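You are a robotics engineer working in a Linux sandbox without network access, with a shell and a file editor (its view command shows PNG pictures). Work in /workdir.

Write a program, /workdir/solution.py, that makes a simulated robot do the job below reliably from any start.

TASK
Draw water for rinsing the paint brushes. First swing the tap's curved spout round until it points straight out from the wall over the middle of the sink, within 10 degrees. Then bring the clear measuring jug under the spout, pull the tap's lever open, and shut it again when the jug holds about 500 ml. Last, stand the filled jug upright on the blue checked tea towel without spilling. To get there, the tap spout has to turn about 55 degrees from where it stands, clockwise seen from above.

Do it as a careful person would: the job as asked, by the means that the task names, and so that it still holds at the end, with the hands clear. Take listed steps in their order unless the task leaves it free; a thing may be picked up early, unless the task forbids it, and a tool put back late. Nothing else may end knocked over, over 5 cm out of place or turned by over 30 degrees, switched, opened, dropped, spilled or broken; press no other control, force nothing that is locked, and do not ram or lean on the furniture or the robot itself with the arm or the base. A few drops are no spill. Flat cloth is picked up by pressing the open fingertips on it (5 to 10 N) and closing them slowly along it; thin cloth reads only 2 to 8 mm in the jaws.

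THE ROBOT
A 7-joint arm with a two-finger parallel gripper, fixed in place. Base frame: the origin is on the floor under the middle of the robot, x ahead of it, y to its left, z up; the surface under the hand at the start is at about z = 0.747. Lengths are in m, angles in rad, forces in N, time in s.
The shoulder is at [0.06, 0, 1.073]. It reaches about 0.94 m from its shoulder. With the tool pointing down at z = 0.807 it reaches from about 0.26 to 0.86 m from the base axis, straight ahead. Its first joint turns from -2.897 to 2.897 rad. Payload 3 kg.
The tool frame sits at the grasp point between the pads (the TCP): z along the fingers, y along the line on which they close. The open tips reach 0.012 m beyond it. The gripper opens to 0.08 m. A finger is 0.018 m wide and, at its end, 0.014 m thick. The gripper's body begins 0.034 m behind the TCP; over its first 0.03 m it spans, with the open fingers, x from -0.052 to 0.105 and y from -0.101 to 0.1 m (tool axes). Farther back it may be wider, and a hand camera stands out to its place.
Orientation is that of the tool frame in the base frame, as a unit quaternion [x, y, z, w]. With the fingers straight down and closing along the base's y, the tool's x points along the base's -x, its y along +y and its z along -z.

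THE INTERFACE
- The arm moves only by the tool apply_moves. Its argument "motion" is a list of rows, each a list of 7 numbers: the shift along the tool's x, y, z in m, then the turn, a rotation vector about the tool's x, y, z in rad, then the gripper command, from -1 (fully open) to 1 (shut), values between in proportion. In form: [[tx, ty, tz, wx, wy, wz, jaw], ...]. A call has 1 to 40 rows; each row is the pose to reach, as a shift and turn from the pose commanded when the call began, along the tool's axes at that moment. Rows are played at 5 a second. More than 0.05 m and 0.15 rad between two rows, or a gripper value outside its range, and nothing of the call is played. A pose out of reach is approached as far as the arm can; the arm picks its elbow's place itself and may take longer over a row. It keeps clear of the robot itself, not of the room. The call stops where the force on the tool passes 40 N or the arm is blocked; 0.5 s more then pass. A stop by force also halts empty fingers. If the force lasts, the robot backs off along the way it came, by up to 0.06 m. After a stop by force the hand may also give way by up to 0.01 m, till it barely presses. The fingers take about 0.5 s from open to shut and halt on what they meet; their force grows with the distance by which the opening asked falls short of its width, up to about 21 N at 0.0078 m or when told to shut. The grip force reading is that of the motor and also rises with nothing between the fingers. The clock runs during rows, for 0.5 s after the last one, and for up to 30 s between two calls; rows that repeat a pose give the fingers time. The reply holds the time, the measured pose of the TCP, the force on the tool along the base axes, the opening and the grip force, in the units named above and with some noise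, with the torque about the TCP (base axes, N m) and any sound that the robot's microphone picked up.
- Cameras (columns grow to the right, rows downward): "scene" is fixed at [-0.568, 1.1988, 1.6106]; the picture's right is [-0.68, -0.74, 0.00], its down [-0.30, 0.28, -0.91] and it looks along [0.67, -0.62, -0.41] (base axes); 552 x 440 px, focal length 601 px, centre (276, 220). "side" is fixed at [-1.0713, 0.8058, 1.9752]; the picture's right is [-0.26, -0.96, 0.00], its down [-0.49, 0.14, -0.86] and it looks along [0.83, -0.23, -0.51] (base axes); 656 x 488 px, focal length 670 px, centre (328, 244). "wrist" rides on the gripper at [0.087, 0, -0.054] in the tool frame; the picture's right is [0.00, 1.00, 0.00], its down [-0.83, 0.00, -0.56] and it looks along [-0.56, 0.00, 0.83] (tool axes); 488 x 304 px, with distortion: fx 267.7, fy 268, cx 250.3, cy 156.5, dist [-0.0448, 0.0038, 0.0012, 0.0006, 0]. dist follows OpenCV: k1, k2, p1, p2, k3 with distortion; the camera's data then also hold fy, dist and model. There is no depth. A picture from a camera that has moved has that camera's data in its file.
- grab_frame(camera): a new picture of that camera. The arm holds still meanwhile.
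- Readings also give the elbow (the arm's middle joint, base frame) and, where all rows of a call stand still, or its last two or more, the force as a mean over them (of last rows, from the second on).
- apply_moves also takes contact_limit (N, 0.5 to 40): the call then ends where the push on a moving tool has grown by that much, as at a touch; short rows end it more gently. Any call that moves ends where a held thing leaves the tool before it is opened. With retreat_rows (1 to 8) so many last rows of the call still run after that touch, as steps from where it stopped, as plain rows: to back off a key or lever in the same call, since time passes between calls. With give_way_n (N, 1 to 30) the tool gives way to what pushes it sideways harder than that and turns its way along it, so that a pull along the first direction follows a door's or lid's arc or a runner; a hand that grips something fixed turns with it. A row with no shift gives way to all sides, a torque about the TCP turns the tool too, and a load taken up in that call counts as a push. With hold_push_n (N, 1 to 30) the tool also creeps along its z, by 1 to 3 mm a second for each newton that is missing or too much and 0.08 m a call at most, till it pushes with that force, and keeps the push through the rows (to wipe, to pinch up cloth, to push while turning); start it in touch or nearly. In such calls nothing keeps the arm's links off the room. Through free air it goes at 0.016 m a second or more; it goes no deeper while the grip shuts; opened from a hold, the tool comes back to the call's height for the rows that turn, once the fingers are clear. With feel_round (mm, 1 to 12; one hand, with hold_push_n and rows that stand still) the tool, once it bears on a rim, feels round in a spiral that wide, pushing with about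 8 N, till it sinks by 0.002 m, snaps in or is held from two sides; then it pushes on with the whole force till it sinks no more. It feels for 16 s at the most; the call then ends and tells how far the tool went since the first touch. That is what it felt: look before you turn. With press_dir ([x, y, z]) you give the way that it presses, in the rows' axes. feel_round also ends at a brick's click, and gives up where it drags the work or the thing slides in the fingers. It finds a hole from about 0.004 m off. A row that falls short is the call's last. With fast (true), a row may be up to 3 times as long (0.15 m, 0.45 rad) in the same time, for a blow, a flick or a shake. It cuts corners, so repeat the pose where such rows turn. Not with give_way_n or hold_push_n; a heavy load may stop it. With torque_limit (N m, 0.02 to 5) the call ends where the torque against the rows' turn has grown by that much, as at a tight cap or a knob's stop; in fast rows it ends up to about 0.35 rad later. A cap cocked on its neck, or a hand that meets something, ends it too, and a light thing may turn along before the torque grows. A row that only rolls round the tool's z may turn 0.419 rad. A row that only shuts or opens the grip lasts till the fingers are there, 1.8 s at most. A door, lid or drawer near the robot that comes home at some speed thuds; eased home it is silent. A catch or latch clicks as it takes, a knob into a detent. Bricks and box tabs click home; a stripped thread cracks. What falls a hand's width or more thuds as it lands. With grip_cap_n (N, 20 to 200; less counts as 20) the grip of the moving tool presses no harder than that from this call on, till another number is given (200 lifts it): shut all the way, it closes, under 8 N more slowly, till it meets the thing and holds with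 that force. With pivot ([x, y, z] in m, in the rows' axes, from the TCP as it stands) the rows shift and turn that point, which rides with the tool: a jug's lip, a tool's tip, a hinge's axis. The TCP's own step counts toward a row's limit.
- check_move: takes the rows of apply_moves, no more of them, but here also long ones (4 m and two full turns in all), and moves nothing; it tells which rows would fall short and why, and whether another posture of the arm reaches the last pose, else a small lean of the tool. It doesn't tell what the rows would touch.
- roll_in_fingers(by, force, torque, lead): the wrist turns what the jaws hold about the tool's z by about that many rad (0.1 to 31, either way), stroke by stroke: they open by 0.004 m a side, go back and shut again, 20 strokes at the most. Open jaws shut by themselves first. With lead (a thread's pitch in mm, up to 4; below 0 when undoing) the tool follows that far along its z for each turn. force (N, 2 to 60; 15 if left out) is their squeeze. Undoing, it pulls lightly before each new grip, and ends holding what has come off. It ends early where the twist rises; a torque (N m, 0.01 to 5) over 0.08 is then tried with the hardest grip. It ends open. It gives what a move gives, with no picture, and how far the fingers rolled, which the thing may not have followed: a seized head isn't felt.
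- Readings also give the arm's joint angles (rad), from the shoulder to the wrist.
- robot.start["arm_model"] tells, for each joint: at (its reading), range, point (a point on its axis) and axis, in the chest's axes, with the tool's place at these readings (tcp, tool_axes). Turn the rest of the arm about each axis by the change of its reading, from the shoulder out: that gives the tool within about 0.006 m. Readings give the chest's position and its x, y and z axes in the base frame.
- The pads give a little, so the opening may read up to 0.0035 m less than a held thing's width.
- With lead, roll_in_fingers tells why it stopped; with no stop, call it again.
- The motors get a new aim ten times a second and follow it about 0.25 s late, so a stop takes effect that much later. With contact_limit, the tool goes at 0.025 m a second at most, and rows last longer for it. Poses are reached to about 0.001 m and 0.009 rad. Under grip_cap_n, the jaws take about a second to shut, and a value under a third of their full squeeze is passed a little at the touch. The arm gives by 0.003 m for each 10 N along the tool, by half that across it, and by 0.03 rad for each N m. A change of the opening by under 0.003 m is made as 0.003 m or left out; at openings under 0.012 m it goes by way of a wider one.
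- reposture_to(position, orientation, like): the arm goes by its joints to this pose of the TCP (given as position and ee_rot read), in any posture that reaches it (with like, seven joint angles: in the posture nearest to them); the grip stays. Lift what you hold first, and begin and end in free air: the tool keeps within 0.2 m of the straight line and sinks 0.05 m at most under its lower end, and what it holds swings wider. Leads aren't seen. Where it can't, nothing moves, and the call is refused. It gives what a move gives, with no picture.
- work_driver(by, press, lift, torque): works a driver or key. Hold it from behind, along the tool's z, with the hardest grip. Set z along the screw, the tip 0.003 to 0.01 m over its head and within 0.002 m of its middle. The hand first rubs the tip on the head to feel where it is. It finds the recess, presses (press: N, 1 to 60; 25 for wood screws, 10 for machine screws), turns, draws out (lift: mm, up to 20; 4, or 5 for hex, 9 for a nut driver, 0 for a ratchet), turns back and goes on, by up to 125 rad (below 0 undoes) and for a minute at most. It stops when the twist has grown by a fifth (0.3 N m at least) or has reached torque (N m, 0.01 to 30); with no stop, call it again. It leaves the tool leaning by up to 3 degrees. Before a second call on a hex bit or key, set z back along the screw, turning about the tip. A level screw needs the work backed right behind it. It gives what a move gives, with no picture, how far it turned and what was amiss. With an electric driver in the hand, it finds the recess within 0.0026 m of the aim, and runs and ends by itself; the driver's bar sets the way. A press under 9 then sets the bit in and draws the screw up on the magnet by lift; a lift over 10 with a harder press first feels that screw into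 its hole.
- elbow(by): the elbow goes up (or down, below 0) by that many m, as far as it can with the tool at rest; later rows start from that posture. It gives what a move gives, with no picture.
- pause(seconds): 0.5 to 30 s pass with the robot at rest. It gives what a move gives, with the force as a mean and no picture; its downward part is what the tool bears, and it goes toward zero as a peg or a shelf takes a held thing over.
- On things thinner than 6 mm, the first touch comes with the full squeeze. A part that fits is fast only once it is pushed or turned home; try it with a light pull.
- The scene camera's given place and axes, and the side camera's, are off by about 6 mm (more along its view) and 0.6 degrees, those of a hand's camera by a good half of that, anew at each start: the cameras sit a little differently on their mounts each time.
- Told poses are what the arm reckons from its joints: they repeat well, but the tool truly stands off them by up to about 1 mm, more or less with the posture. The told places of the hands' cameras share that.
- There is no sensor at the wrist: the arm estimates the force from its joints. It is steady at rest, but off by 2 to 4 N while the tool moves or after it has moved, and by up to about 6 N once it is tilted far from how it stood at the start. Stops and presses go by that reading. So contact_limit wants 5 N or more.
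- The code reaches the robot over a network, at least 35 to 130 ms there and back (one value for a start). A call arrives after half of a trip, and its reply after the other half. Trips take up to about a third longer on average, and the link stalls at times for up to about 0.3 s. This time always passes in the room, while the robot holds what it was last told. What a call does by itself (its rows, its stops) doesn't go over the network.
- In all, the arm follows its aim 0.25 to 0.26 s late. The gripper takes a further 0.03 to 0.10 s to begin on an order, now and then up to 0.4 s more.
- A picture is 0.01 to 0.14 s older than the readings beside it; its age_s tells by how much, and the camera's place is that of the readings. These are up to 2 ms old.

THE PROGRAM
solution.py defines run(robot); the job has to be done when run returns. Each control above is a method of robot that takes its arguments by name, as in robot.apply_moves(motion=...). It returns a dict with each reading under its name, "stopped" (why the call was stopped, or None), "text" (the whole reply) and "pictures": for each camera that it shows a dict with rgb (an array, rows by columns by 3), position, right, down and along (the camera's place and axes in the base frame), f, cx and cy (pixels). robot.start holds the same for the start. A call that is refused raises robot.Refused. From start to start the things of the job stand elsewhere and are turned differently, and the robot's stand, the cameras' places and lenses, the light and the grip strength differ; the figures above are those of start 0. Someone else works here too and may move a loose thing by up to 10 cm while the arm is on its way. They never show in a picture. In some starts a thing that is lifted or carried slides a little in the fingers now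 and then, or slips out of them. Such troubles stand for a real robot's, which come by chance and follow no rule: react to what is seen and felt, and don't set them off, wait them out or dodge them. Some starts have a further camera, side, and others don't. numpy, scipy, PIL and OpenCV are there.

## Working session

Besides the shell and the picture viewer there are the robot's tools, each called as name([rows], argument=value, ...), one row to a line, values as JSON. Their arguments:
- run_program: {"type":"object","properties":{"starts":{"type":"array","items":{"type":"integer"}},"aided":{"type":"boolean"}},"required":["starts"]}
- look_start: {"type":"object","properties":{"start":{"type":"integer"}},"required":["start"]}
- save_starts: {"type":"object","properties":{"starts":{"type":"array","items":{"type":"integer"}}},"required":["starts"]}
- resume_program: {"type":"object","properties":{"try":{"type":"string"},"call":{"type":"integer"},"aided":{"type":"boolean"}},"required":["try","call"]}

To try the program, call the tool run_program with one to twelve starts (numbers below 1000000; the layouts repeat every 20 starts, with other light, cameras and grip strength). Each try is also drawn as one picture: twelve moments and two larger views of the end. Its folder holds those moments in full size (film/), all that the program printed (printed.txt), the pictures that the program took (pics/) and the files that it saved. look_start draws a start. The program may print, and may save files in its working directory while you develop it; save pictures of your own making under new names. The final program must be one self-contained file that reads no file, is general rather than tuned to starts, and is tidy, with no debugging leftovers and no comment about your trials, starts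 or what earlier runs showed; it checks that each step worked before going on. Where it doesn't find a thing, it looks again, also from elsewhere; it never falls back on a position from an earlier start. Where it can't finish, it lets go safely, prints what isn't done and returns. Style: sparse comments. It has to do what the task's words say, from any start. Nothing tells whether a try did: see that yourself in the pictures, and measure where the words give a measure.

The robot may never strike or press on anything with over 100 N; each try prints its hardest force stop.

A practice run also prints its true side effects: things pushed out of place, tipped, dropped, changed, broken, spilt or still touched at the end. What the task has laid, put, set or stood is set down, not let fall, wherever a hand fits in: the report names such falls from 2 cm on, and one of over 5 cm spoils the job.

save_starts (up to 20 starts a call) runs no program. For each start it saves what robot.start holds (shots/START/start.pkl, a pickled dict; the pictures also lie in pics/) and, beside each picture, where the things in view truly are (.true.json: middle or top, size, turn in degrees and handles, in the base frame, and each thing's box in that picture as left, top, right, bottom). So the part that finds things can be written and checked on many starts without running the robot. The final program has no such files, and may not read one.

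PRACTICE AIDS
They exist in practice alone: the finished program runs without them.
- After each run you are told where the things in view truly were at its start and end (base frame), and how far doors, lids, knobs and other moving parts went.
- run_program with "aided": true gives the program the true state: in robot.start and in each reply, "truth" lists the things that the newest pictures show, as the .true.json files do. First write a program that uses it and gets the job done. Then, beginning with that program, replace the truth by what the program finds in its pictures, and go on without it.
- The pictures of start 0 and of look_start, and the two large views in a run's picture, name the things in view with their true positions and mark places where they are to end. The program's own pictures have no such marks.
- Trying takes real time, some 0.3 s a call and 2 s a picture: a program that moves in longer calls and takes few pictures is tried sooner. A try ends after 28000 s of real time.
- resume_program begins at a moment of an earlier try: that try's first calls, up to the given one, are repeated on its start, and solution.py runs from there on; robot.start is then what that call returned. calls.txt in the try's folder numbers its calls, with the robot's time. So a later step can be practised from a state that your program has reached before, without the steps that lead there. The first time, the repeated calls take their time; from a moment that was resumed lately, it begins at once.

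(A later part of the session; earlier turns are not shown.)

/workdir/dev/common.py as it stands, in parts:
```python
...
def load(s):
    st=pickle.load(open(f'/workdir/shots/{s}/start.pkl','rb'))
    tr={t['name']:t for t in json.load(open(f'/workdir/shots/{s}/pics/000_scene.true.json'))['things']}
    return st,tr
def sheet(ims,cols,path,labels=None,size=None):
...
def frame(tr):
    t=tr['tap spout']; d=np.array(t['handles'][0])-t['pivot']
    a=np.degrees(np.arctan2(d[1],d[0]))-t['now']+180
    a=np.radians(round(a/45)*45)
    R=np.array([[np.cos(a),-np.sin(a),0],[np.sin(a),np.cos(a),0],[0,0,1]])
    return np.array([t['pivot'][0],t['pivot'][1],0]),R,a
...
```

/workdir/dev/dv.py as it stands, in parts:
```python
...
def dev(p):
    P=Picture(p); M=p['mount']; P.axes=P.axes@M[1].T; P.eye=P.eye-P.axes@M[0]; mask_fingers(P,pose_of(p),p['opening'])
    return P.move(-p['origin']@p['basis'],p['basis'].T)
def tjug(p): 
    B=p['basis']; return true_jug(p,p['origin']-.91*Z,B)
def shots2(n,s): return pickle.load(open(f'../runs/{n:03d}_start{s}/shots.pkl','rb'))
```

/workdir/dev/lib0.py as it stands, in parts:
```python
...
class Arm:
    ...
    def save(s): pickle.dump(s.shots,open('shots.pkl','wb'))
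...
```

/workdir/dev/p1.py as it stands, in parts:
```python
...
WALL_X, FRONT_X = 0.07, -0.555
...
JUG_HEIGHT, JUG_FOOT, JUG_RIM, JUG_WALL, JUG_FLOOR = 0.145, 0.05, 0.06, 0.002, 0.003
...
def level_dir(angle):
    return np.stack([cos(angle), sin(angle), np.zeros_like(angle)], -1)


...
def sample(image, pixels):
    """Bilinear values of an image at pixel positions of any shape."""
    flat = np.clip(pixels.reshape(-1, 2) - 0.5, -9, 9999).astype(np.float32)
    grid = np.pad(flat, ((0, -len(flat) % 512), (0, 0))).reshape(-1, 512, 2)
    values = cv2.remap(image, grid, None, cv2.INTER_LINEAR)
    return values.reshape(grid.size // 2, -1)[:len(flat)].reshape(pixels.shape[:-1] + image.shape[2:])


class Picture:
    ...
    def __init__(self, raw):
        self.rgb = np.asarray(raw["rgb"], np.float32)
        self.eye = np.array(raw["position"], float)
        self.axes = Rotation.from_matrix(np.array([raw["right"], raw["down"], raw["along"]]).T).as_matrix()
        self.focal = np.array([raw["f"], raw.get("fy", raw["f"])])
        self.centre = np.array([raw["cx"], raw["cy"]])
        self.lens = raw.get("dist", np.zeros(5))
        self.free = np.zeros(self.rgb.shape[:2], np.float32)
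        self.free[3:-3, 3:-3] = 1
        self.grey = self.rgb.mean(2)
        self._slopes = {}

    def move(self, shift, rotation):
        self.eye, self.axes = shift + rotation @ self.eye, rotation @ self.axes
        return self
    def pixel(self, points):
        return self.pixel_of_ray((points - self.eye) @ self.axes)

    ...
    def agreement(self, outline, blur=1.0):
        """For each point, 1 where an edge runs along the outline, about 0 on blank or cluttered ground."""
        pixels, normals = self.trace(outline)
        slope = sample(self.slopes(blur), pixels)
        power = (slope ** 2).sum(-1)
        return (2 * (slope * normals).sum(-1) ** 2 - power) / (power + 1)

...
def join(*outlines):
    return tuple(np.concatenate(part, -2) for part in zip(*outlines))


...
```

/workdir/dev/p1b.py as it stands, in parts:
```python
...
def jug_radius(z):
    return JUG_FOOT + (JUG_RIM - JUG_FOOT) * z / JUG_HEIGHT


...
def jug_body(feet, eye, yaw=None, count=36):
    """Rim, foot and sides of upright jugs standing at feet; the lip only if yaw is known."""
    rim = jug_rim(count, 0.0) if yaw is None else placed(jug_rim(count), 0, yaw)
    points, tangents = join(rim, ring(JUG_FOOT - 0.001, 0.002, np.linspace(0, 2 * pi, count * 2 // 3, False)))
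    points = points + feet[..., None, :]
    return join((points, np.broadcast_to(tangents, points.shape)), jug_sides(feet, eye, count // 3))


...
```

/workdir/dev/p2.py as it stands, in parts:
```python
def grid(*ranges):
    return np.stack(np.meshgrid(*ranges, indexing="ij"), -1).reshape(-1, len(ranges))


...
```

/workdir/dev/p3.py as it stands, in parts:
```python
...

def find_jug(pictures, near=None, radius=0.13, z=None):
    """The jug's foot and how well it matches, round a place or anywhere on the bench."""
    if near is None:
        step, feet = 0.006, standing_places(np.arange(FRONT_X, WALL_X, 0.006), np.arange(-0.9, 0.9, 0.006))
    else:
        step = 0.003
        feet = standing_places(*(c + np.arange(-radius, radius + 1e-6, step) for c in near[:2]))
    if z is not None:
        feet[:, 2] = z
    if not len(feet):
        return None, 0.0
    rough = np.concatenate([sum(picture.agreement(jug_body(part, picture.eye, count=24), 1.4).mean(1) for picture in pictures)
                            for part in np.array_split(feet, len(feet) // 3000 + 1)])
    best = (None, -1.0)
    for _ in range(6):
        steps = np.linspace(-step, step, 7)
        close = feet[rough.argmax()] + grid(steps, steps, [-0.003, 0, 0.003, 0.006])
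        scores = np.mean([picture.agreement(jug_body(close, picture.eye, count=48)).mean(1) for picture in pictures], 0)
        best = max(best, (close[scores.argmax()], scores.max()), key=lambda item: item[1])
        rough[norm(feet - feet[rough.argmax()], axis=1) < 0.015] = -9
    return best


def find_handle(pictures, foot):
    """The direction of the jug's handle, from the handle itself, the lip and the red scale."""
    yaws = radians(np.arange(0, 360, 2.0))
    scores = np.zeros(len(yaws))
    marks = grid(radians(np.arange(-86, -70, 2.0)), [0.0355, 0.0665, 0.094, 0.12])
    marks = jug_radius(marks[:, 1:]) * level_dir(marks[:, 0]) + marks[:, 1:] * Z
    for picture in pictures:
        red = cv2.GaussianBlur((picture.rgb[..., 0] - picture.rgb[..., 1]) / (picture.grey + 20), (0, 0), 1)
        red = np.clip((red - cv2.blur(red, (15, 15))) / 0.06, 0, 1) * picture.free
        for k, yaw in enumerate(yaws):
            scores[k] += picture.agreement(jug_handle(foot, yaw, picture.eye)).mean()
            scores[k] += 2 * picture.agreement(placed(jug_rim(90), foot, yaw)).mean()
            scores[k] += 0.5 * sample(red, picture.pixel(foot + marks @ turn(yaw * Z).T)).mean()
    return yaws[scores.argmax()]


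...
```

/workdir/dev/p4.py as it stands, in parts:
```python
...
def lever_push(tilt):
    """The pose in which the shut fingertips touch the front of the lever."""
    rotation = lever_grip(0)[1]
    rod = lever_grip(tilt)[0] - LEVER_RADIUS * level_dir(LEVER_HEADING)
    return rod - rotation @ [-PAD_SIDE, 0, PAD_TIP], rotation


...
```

```bash
cd /workdir/dev; cat > t18.py <<'E'
from dv import *
def maps(empty,picture,foot):
    heights = np.arange(0, JUG_HEIGHT, 0.0005)
    around = np.arctan2(*(picture.eye - foot)[1::-1]) + np.r_[np.linspace(-1.1, 1.1, 60), np.linspace(2, 2 * pi - 2, 60)]
    wall = foot + (jug_radius(heights) - JUG_WALL)[:, None, None] * level_dir(around) + heights[:, None, None] * Z
    now = np.log(sample(picture.rgb, picture.pixel(wall)) + 5) @ [-1, 0.5, 0.5]
    before = 0 if empty is None else np.log(sample(empty.rgb, empty.pixel(wall)) + 5) @ [-1, 0.5, 0.5]
    tint = np.float32(np.clip(now - before - np.median(now - before), -0.15, 0.15))
    step = cv2.filter2D(tint, -1, np.r_[np.ones(8), 0, -np.ones(8)][:, None] / 8)
    return heights,-step[:, :60].mean(1), step[:, 60:].mean(1),tint
if __name__=='__main__':
  rows=[]
  for s in (1,2,4,5,7,8,9,11,12,13):
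    S=shots2(11,s); e=[p for p in S if p['where']=='fill'][0]; V=[e]+[p for p in S if 'read_volume' in p['where']]
    E=dev(e); foot=V[1]['foot']; print(s,'foot err',((foot-tjug(V[1])[0])*1e3).round(1)); out=[]; ims=[]
    for p in V:
        o=[p['clock']-V[1]['clock']]
        for ref in (E,None):
            h,n,f,t=maps(ref,dev(p),foot); k=f.argmax(); k2=np.argmax(n-(np.abs(h-h[k]+.003)>.007)); o+=[h[k]*1e3,h[k2]*1e3,f[k]*1e3]
        out.append(o)
        ims.append(np.clip(128+t[:190][::-1]*1500,0,255))
    print(np.array(out).T.round(1))
    rows.append(np.pad(np.hstack(ims),((0,4),(0,1560-120*len(ims)))))
  Image.fromarray(np.vstack(rows[:6]).astype(np.uint8)).save('t.png')
E
python3 t18.py; python3 - <<'E'
import os; os.chdir('/workdir/dev')
from dv import *
print([ (d,(lever_push(radians(d))[0]*1e3).round(1)) for d in (-5,0,3,9,13)])
for s in range(20):
    st,tr=load(s); o,R,a=frame(tr)
    print(s,{k:(((np.array(t['centre'])-o-.91*Z)@R)*1e3).round().astype(int).tolist() for k,t in tr.items() if k not in('tap spout','tap lever','tea towel')})
E
```

```text
1 foot err [1.9 0.8 0.8]
[[-16.1   0.    1.2   2.4   3.6   4.8   6.    7.2  27.6  31.3]
 [  0.   31.   34.5  37.   40.5  44.   46.   49.   70.   70. ]
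 [  0.   27.5  32.   34.   36.5  39.5  42.5  45.5  70.5  70.5]
 [  0.   44.1  36.8  40.7  45.1  45.5  45.6  41.1  42.   41.9]
 [120.   31.   34.5  37.   40.5  44.   46.   49.   70.5  70.5]
 [115.   27.5  31.5  34.   36.5  39.   42.5  45.5  71.   71. ]
 [  7.   43.8  39.8  42.5  45.2  44.5  43.1  40.8  44.1  44.5]]
2 foot err [1.2 3.1 1. ]
[[-15.6   0.    1.1   2.2   3.4   4.5   5.6   6.8   7.9  25.9  29.5]
 [  0.   28.   31.5  34.5  38.5  40.   42.   46.   48.5  67.   67.5]
 [  0.   23.   26.   29.5  32.5  34.5  37.   40.   43.5  66.   66. ]
 [  0.   49.8  46.3  46.9  55.8  58.8  52.9  45.2  46.6  46.7  45.8]
 [119.   28.   32.   34.5  38.   39.5  42.   46.   48.5  66.5  66.5]
 [112.5  23.   26.   30.   33.   35.   37.   40.   43.5  66.5  66. ]
 [ 35.2  48.3  52.9  59.3  53.2  49.   42.4  45.6  46.5  56.   54.3]]
4 foot err [0.1 5.9 0.6]
[[-16.4   0.    1.3   2.5   3.7   5.    6.2   7.5  25.4  29.1]
 [  0.   29.   31.5  35.5  38.   42.5  45.5  49.   66.   66. ]
 [  0.   22.   26.5  29.5  31.5  36.   39.5  43.   64.5  64. ]
 [  0.   43.8  35.4  39.5  33.5  41.   40.4  42.6  40.2  43.2]
 [119.   29.   32.   35.5  37.5  42.5  45.5  49.   66.   66. ]
 [114.   22.5  26.   29.5  31.5  36.   39.5  43.   64.5  64. ]
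 [ 26.8  45.   40.6  48.7  37.2  33.   38.1  40.5  49.7  52.7]]
5 foot err [3.4 0.5 0.2]
[[-15.5   0.    1.1   2.3   3.4   4.6   5.7   6.9   8.   27.2  30.9]
 [  0.   27.5  30.5  33.   37.5  39.5  42.   46.5  49.   68.5  68.5]
 [  0.   20.   25.   27.5  29.   29.5  36.5  39.   41.5  61.   61. ]
 [  0.   45.3  47.7  43.7  34.3  39.   41.   40.   43.6  41.2  41.2]
 [ 51.5  28.   30.5  33.5  37.   39.5  41.5  48.   49.5  50.5  50.5]
 [ 50.   20.   34.   32.5  32.   33.   34.5  38.5  41.5  49.   49. ]
 [ 34.   42.8  48.7  51.8  40.   37.4  33.   49.3  68.4  36.4  35.3]]
7 foot err [1.3 6.3 1.1]
[[-15.6   0.    1.2   2.3   3.5   4.6   5.8   6.9   8.1  25.7  29.3]
 [  0.   29.   31.5  35.   38.   42.   43.5  47.   49.5  67.5  67.5]
 [  0.   22.5  25.   28.5  31.   34.5  37.   40.5  43.   65.5  65.5]
 [  0.   42.8  44.3  38.9  37.7  45.7  41.7  41.9  43.3  40.2  38.9]
 [119.   29.   31.5  35.   37.5  41.5  44.   47.   49.5  67.   67. ]
 [118.5  22.5  25.   28.5  31.   34.   37.   40.5  43.   65.5  65.5]
 [ 26.9  43.1  46.9  47.1  41.6  38.6  34.7  40.3  43.4  50.7  49.4]]
8 foot err [ 0.5 -1.1  0.1]
[[-15.4   0.    1.2   2.3   3.4   4.5   5.6   6.7   7.9   9.   28.4  32.1]
 [  0.   28.5  31.   33.5  37.5  41.5  41.   45.5  47.5  53.   70.5  70.5]
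 [  0.   23.   24.5  27.   31.5  34.5  35.   39.5  42.   44.   69.5  69.5]
 [  0.   45.4  34.9  47.8  52.7  34.1  45.4  51.8  49.5  31.5  37.3  41.3]
 [ 59.5  29.   30.5  33.   37.   41.5  40.5  45.   48.   53.   71.   71. ]
 [ 63.5  22.   21.5  29.   32.5  34.5  34.5  36.5  42.   45.5  68.   68. ]
 [ 10.   57.6  47.2  53.3  46.7  23.6  35.4  38.8  35.7  29.7  40.3  43.1]]
9 foot err [2.6 3.6 1.3]
[[-15.4   0.    1.1   2.2   3.3   4.4   5.5   6.6   7.8   8.8  26.3  29.9]
 [  0.   27.5  30.5  33.5  37.   39.5  41.5  45.5  47.5  49.5  67.5  67.5]
 [  0.   22.   24.   28.   30.   33.   35.   39.   41.   44.   65.5  65.5]
 [  0.   44.   45.2  32.8  42.2  52.7  51.7  38.3  43.   39.7  40.6  40.7]
 [119.   27.5  30.5  34.5  36.5  39.   41.5  45.5  48.   50.   67.   67. ]
 [121.5  22.   24.5  27.5  30.   33.   35.   39.   41.   44.   65.5  65.5]
 [ 31.6  47.4  47.4  43.5  51.3  47.5  43.2  33.6  39.4  41.4  52.4  52.4]]
11 foot err [3.4 0.4 2. ]
[[-15.4   0.    1.1   2.2   3.3   4.4   5.5   6.6  24.1  27.7]
 [  0.   28.   32.5  34.   36.5  41.   43.   47.5  63.   63. ]
 [  0.   21.   25.5  26.   29.   32.   37.   40.   61.   61. ]
 [  0.   42.4  53.9  45.9  41.8  34.2  45.1  31.7  44.2  42.7]
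 [ 55.   27.5  31.5  34.   37.   40.5  43.   47.5  63.   63. ]
 [ 47.5  20.5  34.5  35.   32.   33.5  35.   38.   63.5  63.5]
 [  9.7  52.4  46.   35.5  36.5  30.   33.6  24.6  35.7  34.7]]
12 foot err [-0.9  5.5 -0.1]
[[-16.    0.    1.1   2.3   3.4   4.6   5.9  24.5  28.2]
 [  0.   31.   35.5  38.   39.5  45.   48.5  70.   70.5]
 [  0.   25.   27.   31.   34.   38.5  39.5  68.5  68.5]
 [  0.   43.7  34.7  43.9  27.9  34.6  38.9  52.2  51.3]
 [118.5  31.5  34.5  37.5 118.5 118.5  49.   70.   70.5]
 [109.   25.   27.   31.  109.  116.   39.5  69.   68.5]
 [ 34.   49.2  44.9  38.8  30.3  33.6  43.1  34.9  34.1]]
13 foot err [2.4 7.5 0.8]
[[-15.6   0.    1.1   2.3   3.5   4.6   5.8   6.9   8.1  25.5  29.1]
 [  0.   29.   32.5  35.   37.5  40.5  43.   49.   50.   68.5  68. ]
 [  0.   21.5  26.   29.5  31.   34.5  37.   41.   44.5  66.   66. ]
 [  0.   41.6  42.1  46.   49.9  39.1  36.   41.7  42.3  35.4  34.3]
 [ 18.   29.   32.   35.   38.   40.5  43.5  48.5  50.   68.5  68. ]
 [ 22.   22.   25.5  29.5  31.5  35.   37.   41.   44.5  66.   66. ]
 [  7.4  43.5  39.9  42.8  50.5  39.4  37.1  41.6  40.   39.1  37.5]]
[(-5, array([ -4.8, -76.1, 132.6])), (0, array([-12.3, -76.1, 133. ])), (3, array([-16.8, -76.1, 132.8])), (9, array([-25.7, -76.1, 131.9])), (13, array([-31.6, -76.1, 130.7]))]
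0 {'measuring jug': [-82, 359, 72]}
1 {'measuring jug': [-354, 397, 72]}
2 {'measuring jug': [-120, 363, 72]}
3 {'measuring jug': [-354, 336, 72]}
4 {'measuring jug': [-122, 369, 72]}
5 {'measuring jug': [-66, 371, 72]}
6 {'measuring jug': [-310, 351, 72]}
7 {'measuring jug': [-273, 382, 72]}
8 {'measuring jug': [-27, 351, 72]}
9 {'measuring jug': [-136, 373, 72]}
10 {'measuring jug': [-24, 389, 72]}
11 {'measuring jug': [-104, 425, 72]}
12 {'measuring jug': [-152, 425, 72]}
13 {'measuring jug': [-40, 375, 72]}
14 {'measuring jug': [-255, 372, 72]}
15 {'measuring jug': [-107, 366, 72]}
16 {'measuring jug': [-100, 433, 72]}
17 {'measuring jug': [-31, 421, 72]}
18 {'measuring jug': [-122, 441, 72]}
19 {'measuring jug': [-40, 362, 72]}
```

View /workdir/dev/t.png

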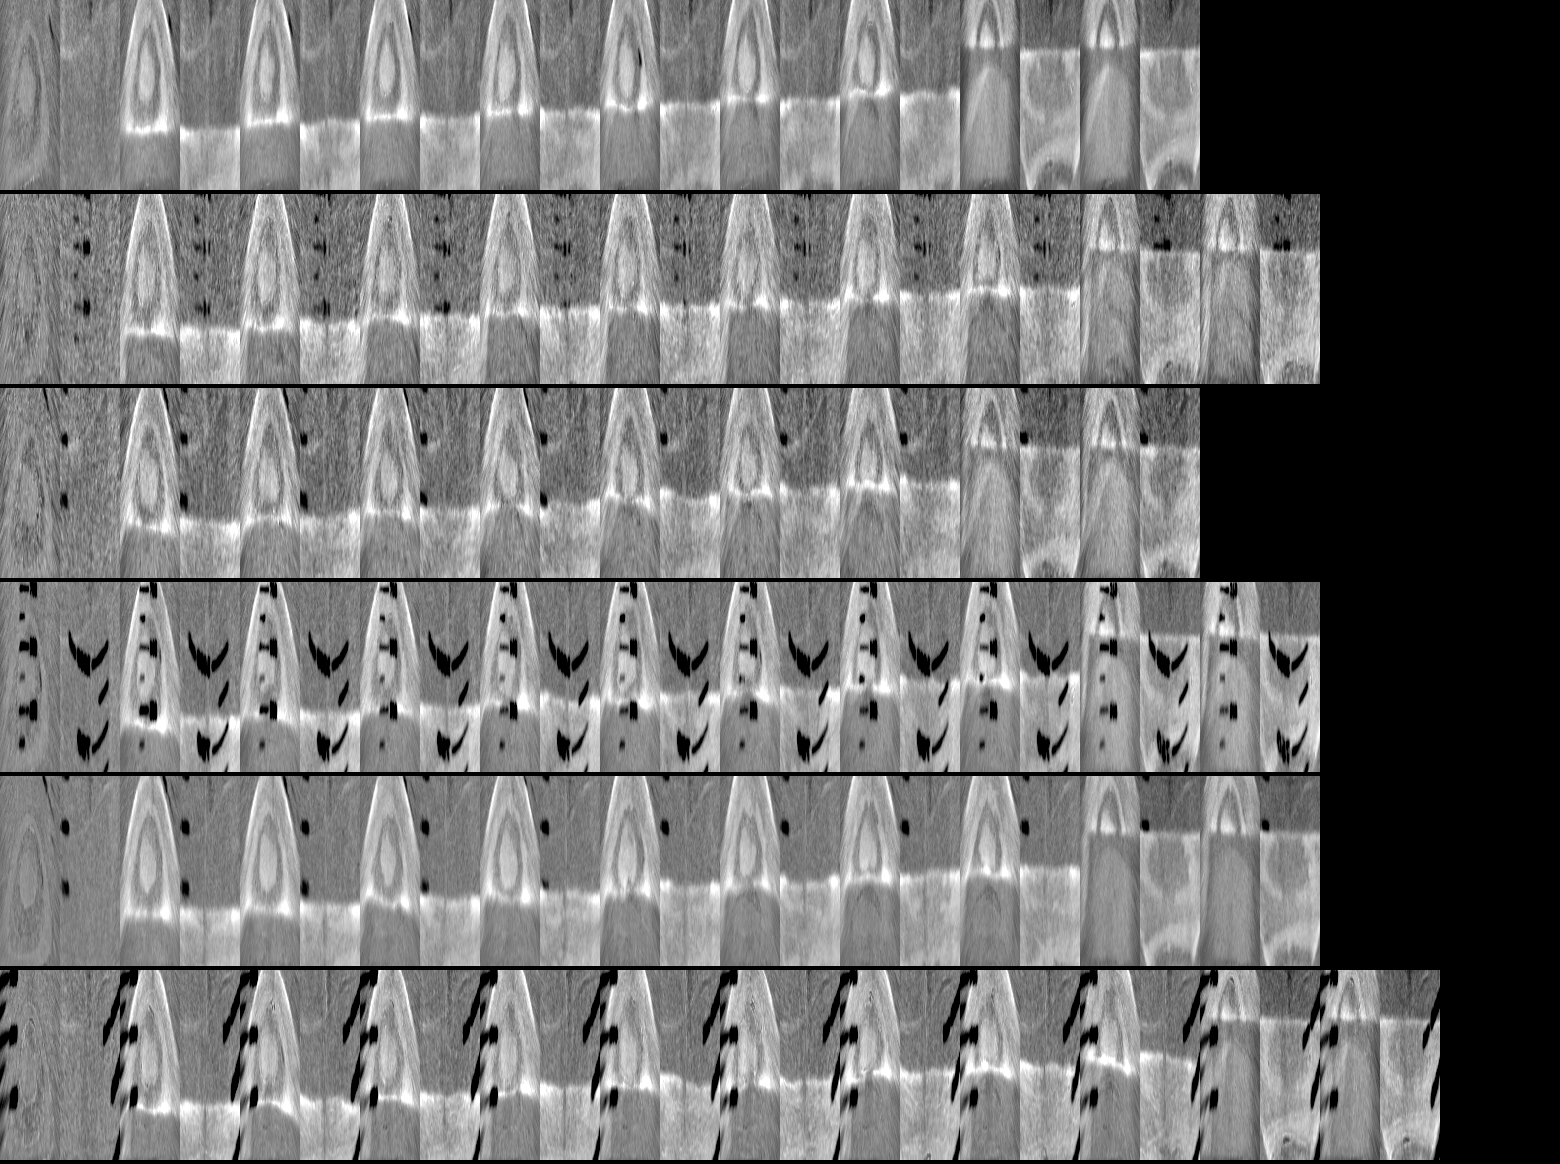

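```bash
cd /workdir/dev; cat > t19.py <<'E'
from dv import *
def maps(picture,foot):
    heights = np.arange(0, JUG_HEIGHT, 0.0005)
    around = np.arctan2(*(picture.eye - foot)[1::-1]) + np.r_[np.linspace(-1.1, 1.1, 60), np.linspace(2, 2 * pi - 2, 60)]
    wall = foot + (jug_radius(heights) - JUG_WALL)[:, None, None] * level_dir(around) + heights[:, None, None] * Z
    tint = np.float32(np.log(sample(picture.rgb, picture.pixel(wall)) + 5) @ [-1, 0.5, 0.5])
    clear = cv2.erode(np.float32(cv2.blur(tint, (3, 3)) > np.median(tint) - 0.09), np.ones((23, 3)))
    step = clear * cv2.filter2D(tint, -1, np.r_[np.ones(8), 0, -np.ones(8)][:, None] / 8)
    near, far = (step[:, half].sum(1) / (clear[:, half].sum(1) + 10) for half in (slice(0, 60), slice(60, None)))
    return heights,-near,far
if __name__=='__main__':
  for s in (1,2,4,5,7,8,9,10,11,12,13):
    S=shots2(11,s); e=[p for p in S if p['where']=='fill'][0]; V=[e]+[p for p in S if 'read_volume' in p['where']]
    foot=V[1]['foot']; print(s,'foot err',((foot-tjug(V[1])[0])*1e3).round(1)); out=[]; ims=[]
    for p in V:
        o=[p['clock']-V[1]['clock']]
        h,n,f=maps(dev(p),foot); k=f.argmax(); k2=np.argmax(n-(np.abs(h-h[k]+.003)>.007)); o+=[h[k]*1e3,h[k2]*1e3,f[k]*1e3,n[k2]*1e3,(f*(np.abs(h-h[k])>.008)).max()*1e3]
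        out.append(o)
    print(np.array(out).T.round(1))
E
python3 t19.py
```

```text
1 foot err [1.9 0.8 0.8]
[[-16.1   0.    1.2   2.4   3.6   4.8   6.    7.2  27.6  31.3]
 [ 91.5  31.   34.5  37.   40.5  44.   46.   49.   70.5  70.5]
 [ 87.5  27.5  31.5  34.   36.5  39.   42.5  45.5  71.   71. ]
 [  3.7  37.6  34.1  36.4  38.7  38.1  37.   35.   37.8  38.2]
 [  1.3  35.9  33.7  34.7  29.5  27.4  27.5  28.6  27.4  26. ]
 [  3.5   4.4   3.3   3.3   2.9   4.5   3.1   3.1   6.6   7.4]]
2 foot err [1.2 3.1 1. ]
[[-15.6   0.    1.1   2.2   3.4   4.5   5.6   6.8   7.9  25.9  29.5]
 [ 35.   28.   32.   34.5  38.   39.5  42.   46.   48.5  66.5  66.5]
 [ 36.   23.   26.   30.   33.   35.   37.   40.   43.5  66.5  66. ]
 [  6.5  41.4  45.4  48.8  45.6  42.   36.3  39.1  39.9  41.4  40.4]
 [  2.9  37.4  31.9  28.   28.5  24.6  27.1  31.1  32.1  23.4  26.3]
 [  6.1   8.    8.2   6.8   6.9   7.7   6.    7.5   7.3   7.2   6. ]]
4 foot err [0.1 5.9 0.6]
[[-16.4   0.    1.3   2.5   3.7   5.    6.2   7.5  25.4  29.1]
 [ 97.   29.   31.5  35.   38.5  42.5  45.5  49.   65.5  66. ]
 [ 94.   22.5  26.   29.5  31.5  36.   39.5  43.   64.5  64. ]
 [  7.2  38.6  30.9  32.4  28.4  28.3  32.6  34.8  31.3  33.9]
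 [  3.5  25.3  24.1  22.8  19.3  18.6  27.5  31.4  22.   24.1]
 [  4.2   7.1   7.3   7.1   8.6   8.2   6.3   6.3   8.2  11.5]]
5 foot err [3.4 0.5 0.2]
[[-15.5   0.    1.1   2.3   3.4   4.6   5.7   6.9   8.   27.2  30.9]
 [ 97.5  27.5  30.5  33.5  37.5  39.5  42.   46.5  49.5  68.5  68.5]
 [ 92.   20.   25.   27.5  31.5  32.   34.5  39.   42.   67.   67. ]
 [  3.5  36.   38.9  35.6  32.2  36.   34.   31.2  36.   34.2  33.8]
 [  2.2  33.3  25.3  15.3  30.2  35.1  28.4  29.6  32.2  17.   17.2]
 [  2.2   3.4   5.6   3.9   6.6   6.7   3.3   4.8   8.2   5.6   4.9]]
7 foot err [1.3 6.3 1.1]
[[-15.6   0.    1.2   2.3   3.5   4.6   5.8   6.9   8.1  25.7  29.3]
 [ 93.5  29.   31.5  35.   37.5  41.5  44.   47.   49.5  67.   67. ]
 [ 94.   22.5  25.   28.5  31.   34.   37.   40.5  43.   65.5  65.5]
 [  5.7  37.   40.2  40.4  35.7  33.1  29.7  34.5  37.2  32.7  32.8]
 [  1.7  28.8  27.9  23.8  26.6  26.9  23.5  30.6  28.5  22.1  21.8]
 [  2.6   3.6   4.4   4.2   5.    4.6   4.6   5.7   4.2   7.1   7. ]]
8 foot err [ 0.5 -1.1  0.1]
[[-15.4   0.    1.2   2.3   3.4   4.5   5.6   6.7   7.9   9.   28.4  32.1]
 [ 68.5  28.5  31.   33.5  37.5  42.   40.5  45.   48.   53.   71.   71. ]
 [ 64.   22.5  24.5  28.5  31.5  34.   34.5  39.5  42.   45.5  69.   69. ]
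 [  4.5  40.4  34.   37.3  37.5  24.8  34.6  36.5  36.7  30.4  32.9  35. ]
 [  1.9  30.1  15.3  28.8  33.9  37.8  32.3  24.6  32.9  23.7  29.9  28.7]
 [  3.4   4.8   6.2   5.1   6.2   4.    5.2   6.5   3.6   5.5   8.1   6.9]]
9 foot err [2.6 3.6 1.3]
[[-15.4   0.    1.1   2.2   3.3   4.4   5.5   6.6   7.8   8.8  26.3  29.9]
 [ 94.5  27.5  30.5  34.5  36.5  39.   41.5  45.5  48.   50.   67.   67. ]
 [ 98.   22.   24.5  27.5  30.   33.   35.   39.   41.   44.   65.5  65.5]
 [  7.6  40.6  40.6  37.3  44.   40.7  37.   28.8  33.8  35.4  35.   35.9]
 [  0.8  30.   29.2  24.7  21.6  25.1  24.6  29.2  34.4  34.2  21.9  22.8]
 [  4.7   7.7   7.8   9.4   6.5   5.9   5.9   8.6   8.5   7.6   8.6   8.1]]
10 foot err [-1.8  2.7  0.9]
[[-15.9   0.    1.2   2.4   3.6   4.9   6.1   7.3  23.7  27.4]
 [ 34.5  35.   35.   34.5  35.   35.   35.   35.   35.   35. ]
 [ 26.   26.5  39.   32.5  35.   30.5  33.   35.5  34.   29. ]
 [  9.1   6.3   7.1   7.5   6.    6.4   7.5   8.1   8.6   8. ]
 [  0.8   0.8   0.7   1.    0.6   1.2   0.9   1.    1.    0.3]
 [  6.6   5.9   5.8   5.3   4.7   4.8   5.4   5.8   5.9   5.6]]
11 foot err [3.4 0.4 2. ]
[[-15.4   0.    1.1   2.2   3.3   4.4   5.5   6.6  24.1  27.7]
 [ 68.5  28.   32.   34.5  37.   41.   43.   48.   63.5  63.5]
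 [ 66.5  21.   25.   28.   30.5  32.5  35.5  39.5  62.   62. ]
 [  4.8  38.3  35.7  34.7  32.4  31.   34.9  27.1  32.9  32.5]
 [  3.2  21.6  14.8  16.4  24.4  22.1  24.6  30.9  22.6  23.6]
 [  3.5   5.4   4.9   4.7   4.3   7.    6.2   6.5   9.3   9.6]]
12 foot err [-0.9  5.5 -0.1]
[[-16.    0.    1.1   2.3   3.4   4.6   5.9  24.5  28.2]
 [ 92.5  31.   35.   37.5  39.5  45.5  49.   70.   70.5]
 [ 84.5  25.   27.   31.   34.   38.5  39.5  69.   68.5]
 [ 13.   40.8  35.9  33.3  19.8  25.9  36.9  29.9  29.2]
 [  2.5  33.1  33.6  31.2  19.7  26.5  24.8  22.6  21.9]
 [  7.9   5.9   7.8   7.8   5.7   5.8   6.4   8.2   9.4]]
13 foot err [2.4 7.5 0.8]
[[-15.6   0.    1.1   2.3   3.5   4.6   5.8   6.9   8.1  25.5  29.1]
 [ 18.   29.   32.   35.   38.   40.5  43.5  48.5  50.   68.5  68. ]
 [ 22.   22.   25.5  29.5  31.5  35.   37.   41.   44.5  66.   66. ]
 [  6.4  37.2  34.2  36.7  43.3  33.8  31.8  35.6  34.3  33.5  32.1]
 [  0.7  23.2  21.3  18.1  22.   22.5  20.1  29.5  23.9  21.4  21.6]
 [  5.2   5.2   8.7   6.8   5.5   7.7   6.3   5.7   7.4   9.9  10. ]]
```

```bash
cd /workdir/dev; grep -E "pic|find_jug|Stopped" ../runs/011_start3/printed.txt | cut -c1-120 | sed -n 6,60p; python3 - <<'E'
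from dv import *
ims=[];lab=[]
for s,idx in ((3,[6,7,8]),(10,[38,39]),(1,[-1]),(2,[-1]),(8,[-1]),(12,[-1])):
    S=shots2(11,s)
    for i in idx: ims.append(S[i]['rgb'][::-1,::-1]); lab.append('%d/%d'%(s,i))
sheet(ims,3,'t.png',lab)
E
```

```text
#16   pic 5 swing_spout/see_spout/view/go_and_shoot JUG [-371  341    0] yaw -17 tilt 0 spout 0.4 towel [-350  548]
#18   pic 6 bring_jug/locate_jug/survey/view/go_and_shoot JUG [-371  341    0] yaw -17 tilt 0 spout 0.4 towel [-350  548
      = find_jug (array([-371.,  338.,    3.]), 0.58)
#20   pic 7 bring_jug/locate_jug/survey/view/go_and_shoot JUG [-371  341    0] yaw -17 tilt 0 spout 0.4 towel [-350  548
      = find_jug (array([-329.,  450.,    0.]), 0.41)
#22   pic 8 bring_jug/locate_jug/view_of/view/go_and_shoot JUG [-371  341    0] yaw -17 tilt 0 spout 0.4 towel [-350  54
      = find_jug (array([-371.1,  340.3,    0. ]), 0.37)
#24   pic 9 bring_jug/locate_jug/survey/view/go_and_shoot JUG [-371  341    0] yaw -17 tilt 0 spout 0.4 towel [-350  548
      = find_jug (array([-371.,  338.,    6.]), 0.61)
#26   pic 10 bring_jug/locate_jug/survey/view/go_and_shoot JUG [-371  341    0] yaw -17 tilt 0 spout 0.4 towel [-350  54
      = find_jug (array([-309.,  478.,    6.]), 0.38)
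#28   pic 11 bring_jug/locate_jug/view_of/view/go_and_shoot JUG [-371  341    0] yaw -17 tilt 0 spout 0.4 towel [-350  5
      = find_jug (array([-440. ,  438.8,   -3. ]), 0.24)
#30   pic 12 bring_jug/locate_jug/survey/view/go_and_shoot JUG [-371  341    0] yaw -17 tilt 0 spout 0.4 towel [-350  54
      = find_jug (array([-371.,  338.,    3.]), 0.61)
#32   pic 13 bring_jug/locate_jug/survey/view/go_and_shoot JUG [-371  341    0] yaw -17 tilt 0 spout 0.4 towel [-350  54
      = find_jug (array([-335.,  480.,   -3.]), 0.41)
Stopped: the jug was not found standing. Not done: bringing the jug under the spout, drawing the water, standing the jug
```

View /workdir/dev/t.png

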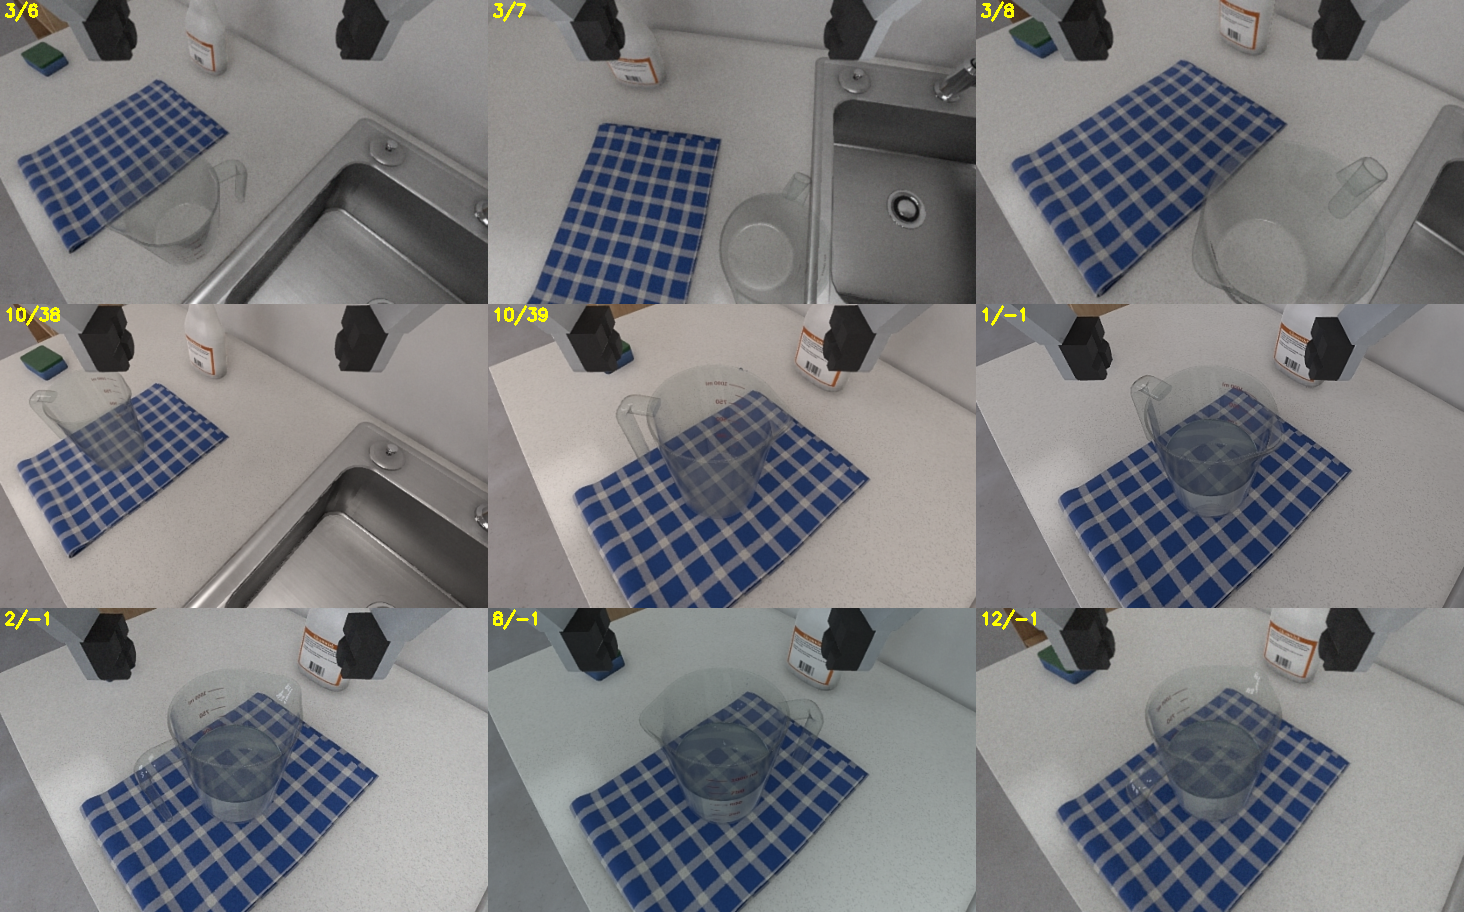

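```bash
cd /workdir/dev; cat > t20.py <<'E'
from dv import *
def blueness(P):
    s=np.log(cv2.GaussianBlur(P.rgb,(0,0),0.8)+5); b=s[...,2]-s[...,0]; return np.float32(b-np.median(b))
ims=[];lab=[]
for s in (1,2,3,4,5,7,8,9,10,11,12,13):
    S=shots2(11,s)
    for i in ((6,8) if s==3 else (-2,-1)):
        P=dev(S[i]); f,y=tjug(S[i]); b=blueness(P); o=jug_body(f,P.eye,count=48)[0]; inner=.75*o+.25*(f+.07*Z)
        v=sample(b,P.pixel(inner)); big=b[b>.6]
        print(s,i,'towel',np.percentile(big,[10,50,90]).round(2),'inside',np.percentile(v,[50,75,90,100]).round(2))
        if s in (1,3,8,10): ims.append(np.clip(b[::-1,::-1]*150,0,255).astype(np.uint8))
sheet(ims,3,'t.png')
E
python3 t20.py
```

```text
1 -2 towel [0.65 0.82 0.94] inside [0.11 0.19 0.23 0.29]
1 -1 towel [0.73 1.02 1.11] inside [0.19 0.25 0.28 0.45]
2 -2 towel [0.65 0.82 0.94] inside [0.11 0.2  0.24 0.32]
2 -1 towel [0.72 1.   1.1 ] inside [0.21 0.27 0.32 0.45]
3 6 towel [0.63 0.79 0.92] inside [-0.01  0.    0.17  0.43]
3 8 towel [0.66 0.87 1.05] inside [-0.01 -0.    0.    0.01]
4 -2 towel [0.65 0.81 0.95] inside [0.1  0.18 0.24 0.3 ]
4 -1 towel [0.73 1.01 1.11] inside [0.2  0.28 0.32 0.56]
5 -2 towel [0.65 0.83 0.95] inside [0.09 0.19 0.26 0.32]
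5 -1 towel [0.73 1.02 1.12] inside [0.17 0.27 0.32 0.42]
7 -2 towel [0.64 0.81 0.94] inside [0.1  0.18 0.23 0.28]
7 -1 towel [0.72 1.   1.1 ] inside [0.19 0.27 0.29 0.52]
8 -2 towel [0.65 0.82 0.95] inside [0.08 0.17 0.23 0.29]
8 -1 towel [0.73 1.02 1.12] inside [0.18 0.28 0.32 0.5 ]
9 -2 towel [0.64 0.81 0.94] inside [0.1  0.19 0.23 0.29]
9 -1 towel [0.72 1.01 1.11] inside [0.19 0.26 0.29 0.55]
10 -2 towel [0.65 0.81 0.93] inside [0.12 0.23 0.3  0.4 ]
10 -1 towel [0.72 0.99 1.09] inside [0.17 0.28 0.37 0.61]
11 -2 towel [0.65 0.81 0.92] inside [0.09 0.18 0.22 0.29]
11 -1 towel [0.73 0.99 1.08] inside [0.17 0.25 0.3  0.5 ]
12 -2 towel [0.64 0.81 0.95] inside [0.08 0.18 0.24 0.29]
12 -1 towel [0.71 0.99 1.11] inside [0.19 0.26 0.31 0.49]
13 -2 towel [0.64 0.79 0.92] inside [0.09 0.17 0.21 0.28]
13 -1 towel [0.7  0.97 1.1 ] inside [0.19 0.24 0.29 0.41]
```

```bash
cd /workdir/dev; python3 - <<'E'
import re
s=open('p1.py').read()
s=s.replace('''        self.grey = self.rgb.mean(2)
        self._slopes = {}
''','''        self.grey = self.rgb.mean(2)
        blue = np.log(cv2.GaussianBlur(self.rgb, (0, 0), 0.8) + 5) @ [-1, 0, 1]
        self.blue = np.float32(blue - np.median(blue))
        self._slopes = {}
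''')
open('p1.py','w').write(s)
s=open('p3.py').read()
a=s.index('def find_jug('); b=s.index('def find_handle(')
s=s[:a]+'''def jug_match(picture, feet, count=48, blur=1.0):
    """Edges along the jug's outline count for it; the towel's full blue inside, which it would veil, counts against."""
    outline = jug_body(feet, picture.eye, count=count)
    inside = 0.75 * outline[0][..., ::2, :] + 0.25 * (feet[..., None, :] + 0.07 * Z)
    return picture.agreement(outline, blur).mean(-1) - 0.8 * (sample(picture.blue, picture.pixel(inside)) > 0.6).mean(-1)


def find_jug(picture, near=None, radius=0.13):
    """The jug's foot and how well it matches, round a place or anywhere on the bench."""
    if near is None:
        step, feet = 0.006, standing_places(np.arange(FRONT_X, WALL_X, 0.006), np.arange(-0.9, 0.9, 0.006))
    else:
        step = 0.003
        feet = standing_places(*(c + np.arange(-radius, radius + 1e-6, step) for c in near[:2]))
    best = (None, -1.0)
    if not len(feet):
        return best
    rough = np.concatenate([jug_match(picture, part, 24, 1.4) for part in np.array_split(feet, len(feet) // 3000 + 1)])
    for _ in range(6):
        steps = np.linspace(-step, step, 7)
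        close = feet[rough.argmax()] + grid(steps, steps, [-0.003, 0, 0.003, 0.006])
        scores = jug_match(picture, close)
        best = max(best, (close[scores.argmax()], scores.max()), key=lambda item: item[1])
        rough[norm(feet - feet[rough.argmax()], axis=1) < 0.015] = -9
    return best


'''+s[b:]
open('p3.py','w').write(s)
E
cat > t21.py <<'E'
from dv import *
import time,sys
_sp=standing_places
EX=[None]
def standing_places(xs,ys):
    f=_sp(xs,ys)
    return f if EX[0] is None else f[norm(f-EX[0],axis=1)>.03]
import dv; dv.standing_places=standing_places
for s in map(int,sys.argv[2:]):
    S=shots2(int(sys.argv[1]),s); out=[]
    for i,p in enumerate(S):
        w=p['where']
        if 'dist' not in p or not ('survey' in w or 'locate_jug' in w or w.endswith('take_jug') or w=='fill' or ('read_volume' in w and 'read_volume' not in S[i+1]['where']) or 'locate_towel' in w): continue
        P=dev(p); f,y=tjug(p); near=None if 'survey' in w or 'towel' in w else f+[.0013,.0011,0]
        EX[0]=None; t=time.process_time(); a,m=find_jug(P,near); t=time.process_time()-t; EX[0]=f; b,n=find_jug(P,near)
        k='sur' if 'survey' in w else 'tow' if 'towel' in w else 'loc' if 'locate_jug' in w else 'hov' if 'take' in w else 'wat'
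        out.append('%s%d %.2f/%.2f e%.0f'%(k,i,m,n,norm(a-f)*1e3))
    print(s,'t%.2f'%t,' | '.join(out),flush=True)
E
(python3 t21.py 11 1 2 3 4 5 7 > /tmp/a.txt &  python3 t21.py 11 8 9 10 11 12 13 > /tmp/b.txt; wait); cat /tmp/a.txt /tmp/b.txt
```

```text
1 t0.13 sur6 0.65/0.29 e4 | sur7 0.40/0.28 e4 | loc8 0.51/0.19 e2 | hov9 0.44/0.27 e5 | loc15 0.63/0.36 e9 | wat16 0.65/0.27 e4 | wat25 0.53/0.31 e4 | tow26 0.27/0.27 e169 | loc27 0.58/0.28 e2 | hov28 0.64/0.29 e3 | tow34 0.39/0.26 e6 | loc35 0.42/0.22 e5
2 t0.13 sur6 0.69/0.26 e4 | sur7 0.56/0.29 e2 | loc8 0.55/0.25 e3 | hov9 0.40/0.25 e2 | loc16 0.59/0.26 e3 | wat17 0.50/0.24 e4 | wat27 0.46/0.23 e3 | tow28 0.27/0.27 e168 | loc29 0.53/0.23 e4 | hov30 0.62/0.28 e3 | tow36 0.32/0.25 e10 | loc37 0.38/0.17 e2
3 t0.37 sur6 0.58/0.30 e6 | sur7 0.30/0.26 e4 | loc8 0.36/0.21 e5 | sur9 0.61/0.29 e9 | sur10 0.29/0.27 e4 | loc11 0.22/0.19 e5 | sur12 0.61/0.28 e6 | sur13 0.33/0.26 e6
4 t0.13 sur6 0.66/0.24 e5 | sur7 0.66/0.27 e4 | loc8 0.58/0.26 e4 | hov9 0.34/0.27 e3 | loc15 0.59/0.22 e7 | wat16 0.59/0.29 e6 | wat25 0.56/0.29 e6 | tow26 0.30/0.30 e163 | loc27 0.56/0.22 e7 | hov28 0.54/0.24 e4 | tow34 0.37/0.27 e11 | loc35 0.45/0.19 e4
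5 t0.13 sur6 0.71/0.33 e5 | sur7 0.69/0.29 e4 | loc8 0.61/0.23 e4 | hov9 0.45/0.28 e3 | loc16 0.68/0.30 e5 | wat17 0.58/0.27 e3 | wat27 0.51/0.30 e2 | tow28 0.28/0.28 e162 | loc29 0.61/0.25 e4 | hov30 0.56/0.25 e3 | tow36 0.34/0.28 e13 | loc37 0.41/0.23 e6
7 t0.12 sur6 0.60/0.30 e3 | sur7 0.71/0.27 e6 | loc8 0.56/0.23 e4 | hov9 0.38/0.28 e6 | loc15 0.61/0.22 e4 | wat16 0.63/0.28 e6 | wat26 0.57/0.31 e6 | tow27 0.31/0.31 e165 | loc28 0.58/0.23 e4 | hov29 0.57/0.29 e4 | tow35 0.36/0.27 e13 | loc36 0.45/0.18 e10
8 t0.13 sur6 0.62/0.31 e2 | sur7 0.70/0.33 e6 | loc8 0.65/0.25 e5 | hov9 0.27/0.18 e2 | loc12 0.57/0.22 e2 | hov13 0.38/0.29 e2 | loc19 0.62/0.23 e6 | wat20 0.59/0.22 e1 | wat31 0.50/0.28 e1 | tow32 0.27/0.27 e158 | loc33 0.61/0.22 e3 | hov34 0.61/0.25 e4 | tow40 0.36/0.29 e8 | loc41 0.35/0.19 e11
9 t0.12 sur6 0.68/0.31 e7 | sur7 0.68/0.32 e6 | loc8 0.62/0.22 e3 | hov9 0.33/0.27 e5 | loc15 0.63/0.18 e4 | wat16 0.59/0.26 e5 | wat27 0.53/0.27 e5 | tow28 0.31/0.29 e10 | loc29 0.56/0.21 e3 | hov30 0.60/0.26 e2 | tow36 0.33/0.26 e11 | loc37 0.41/0.16 e8
10 t0.14 sur6 0.60/0.28 e4 | sur7 0.59/0.24 e4 | loc8 0.64/0.28 e5 | hov9 0.38/0.22 e2 | loc12 0.66/0.20 e3 | hov13 0.34/0.20 e5 | loc19 0.63/0.25 e2 | wat20 0.59/0.18 e4 | wat29 0.59/0.18 e4 | tow30 0.28/0.28 e203 | loc31 0.60/0.40 e3 | hov32 0.52/0.31 e3 | tow38 0.35/0.27 e8 | loc39 0.36/0.16 e3
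11 t0.12 sur6 0.65/0.32 e5 | sur7 0.70/0.27 e3 | loc8 0.62/0.23 e4 | hov9 0.47/0.15 e4 | loc16 0.69/0.27 e5 | wat17 0.60/0.28 e4 | wat26 0.59/0.30 e4 | tow27 0.29/0.29 e157 | loc28 0.65/0.31 e4 | hov29 0.55/0.23 e3 | tow35 0.39/0.28 e15 | loc36 0.40/0.25 e7
12 t0.13 sur6 0.57/0.24 e5 | sur7 0.59/0.24 e7 | loc8 0.50/0.20 e4 | hov9 0.30/0.16 e4 | loc15 0.55/0.21 e1 | wat16 0.45/0.20 e6 | wat24 0.44/0.28 e6 | tow25 0.26/0.25 e3 | loc26 0.51/0.21 e3 | hov27 0.51/0.26 e4 | tow33 0.40/0.25 e5 | loc34 0.38/0.19 e3
13 t0.12 sur6 0.46/0.23 e7 | sur7 0.51/0.30 e6 | loc8 0.45/0.23 e3 | hov9 0.36/0.22 e10 | loc10 0.45/0.25 e7 | hov11 0.22/0.16 e5 | loc14 0.41/0.17 e6 | hov15 0.27/0.15 e10 | loc21 0.47/0.20 e5 | wat22 0.47/0.21 e7 | wat32 0.42/0.26 e7 | tow33 0.26/0.26 e164 | loc34 0.44/0.19 e6 | hov35 0.53/0.22 e4 | tow41 0.35/0.25 e10 | loc42 0.38/0.17 e5
```

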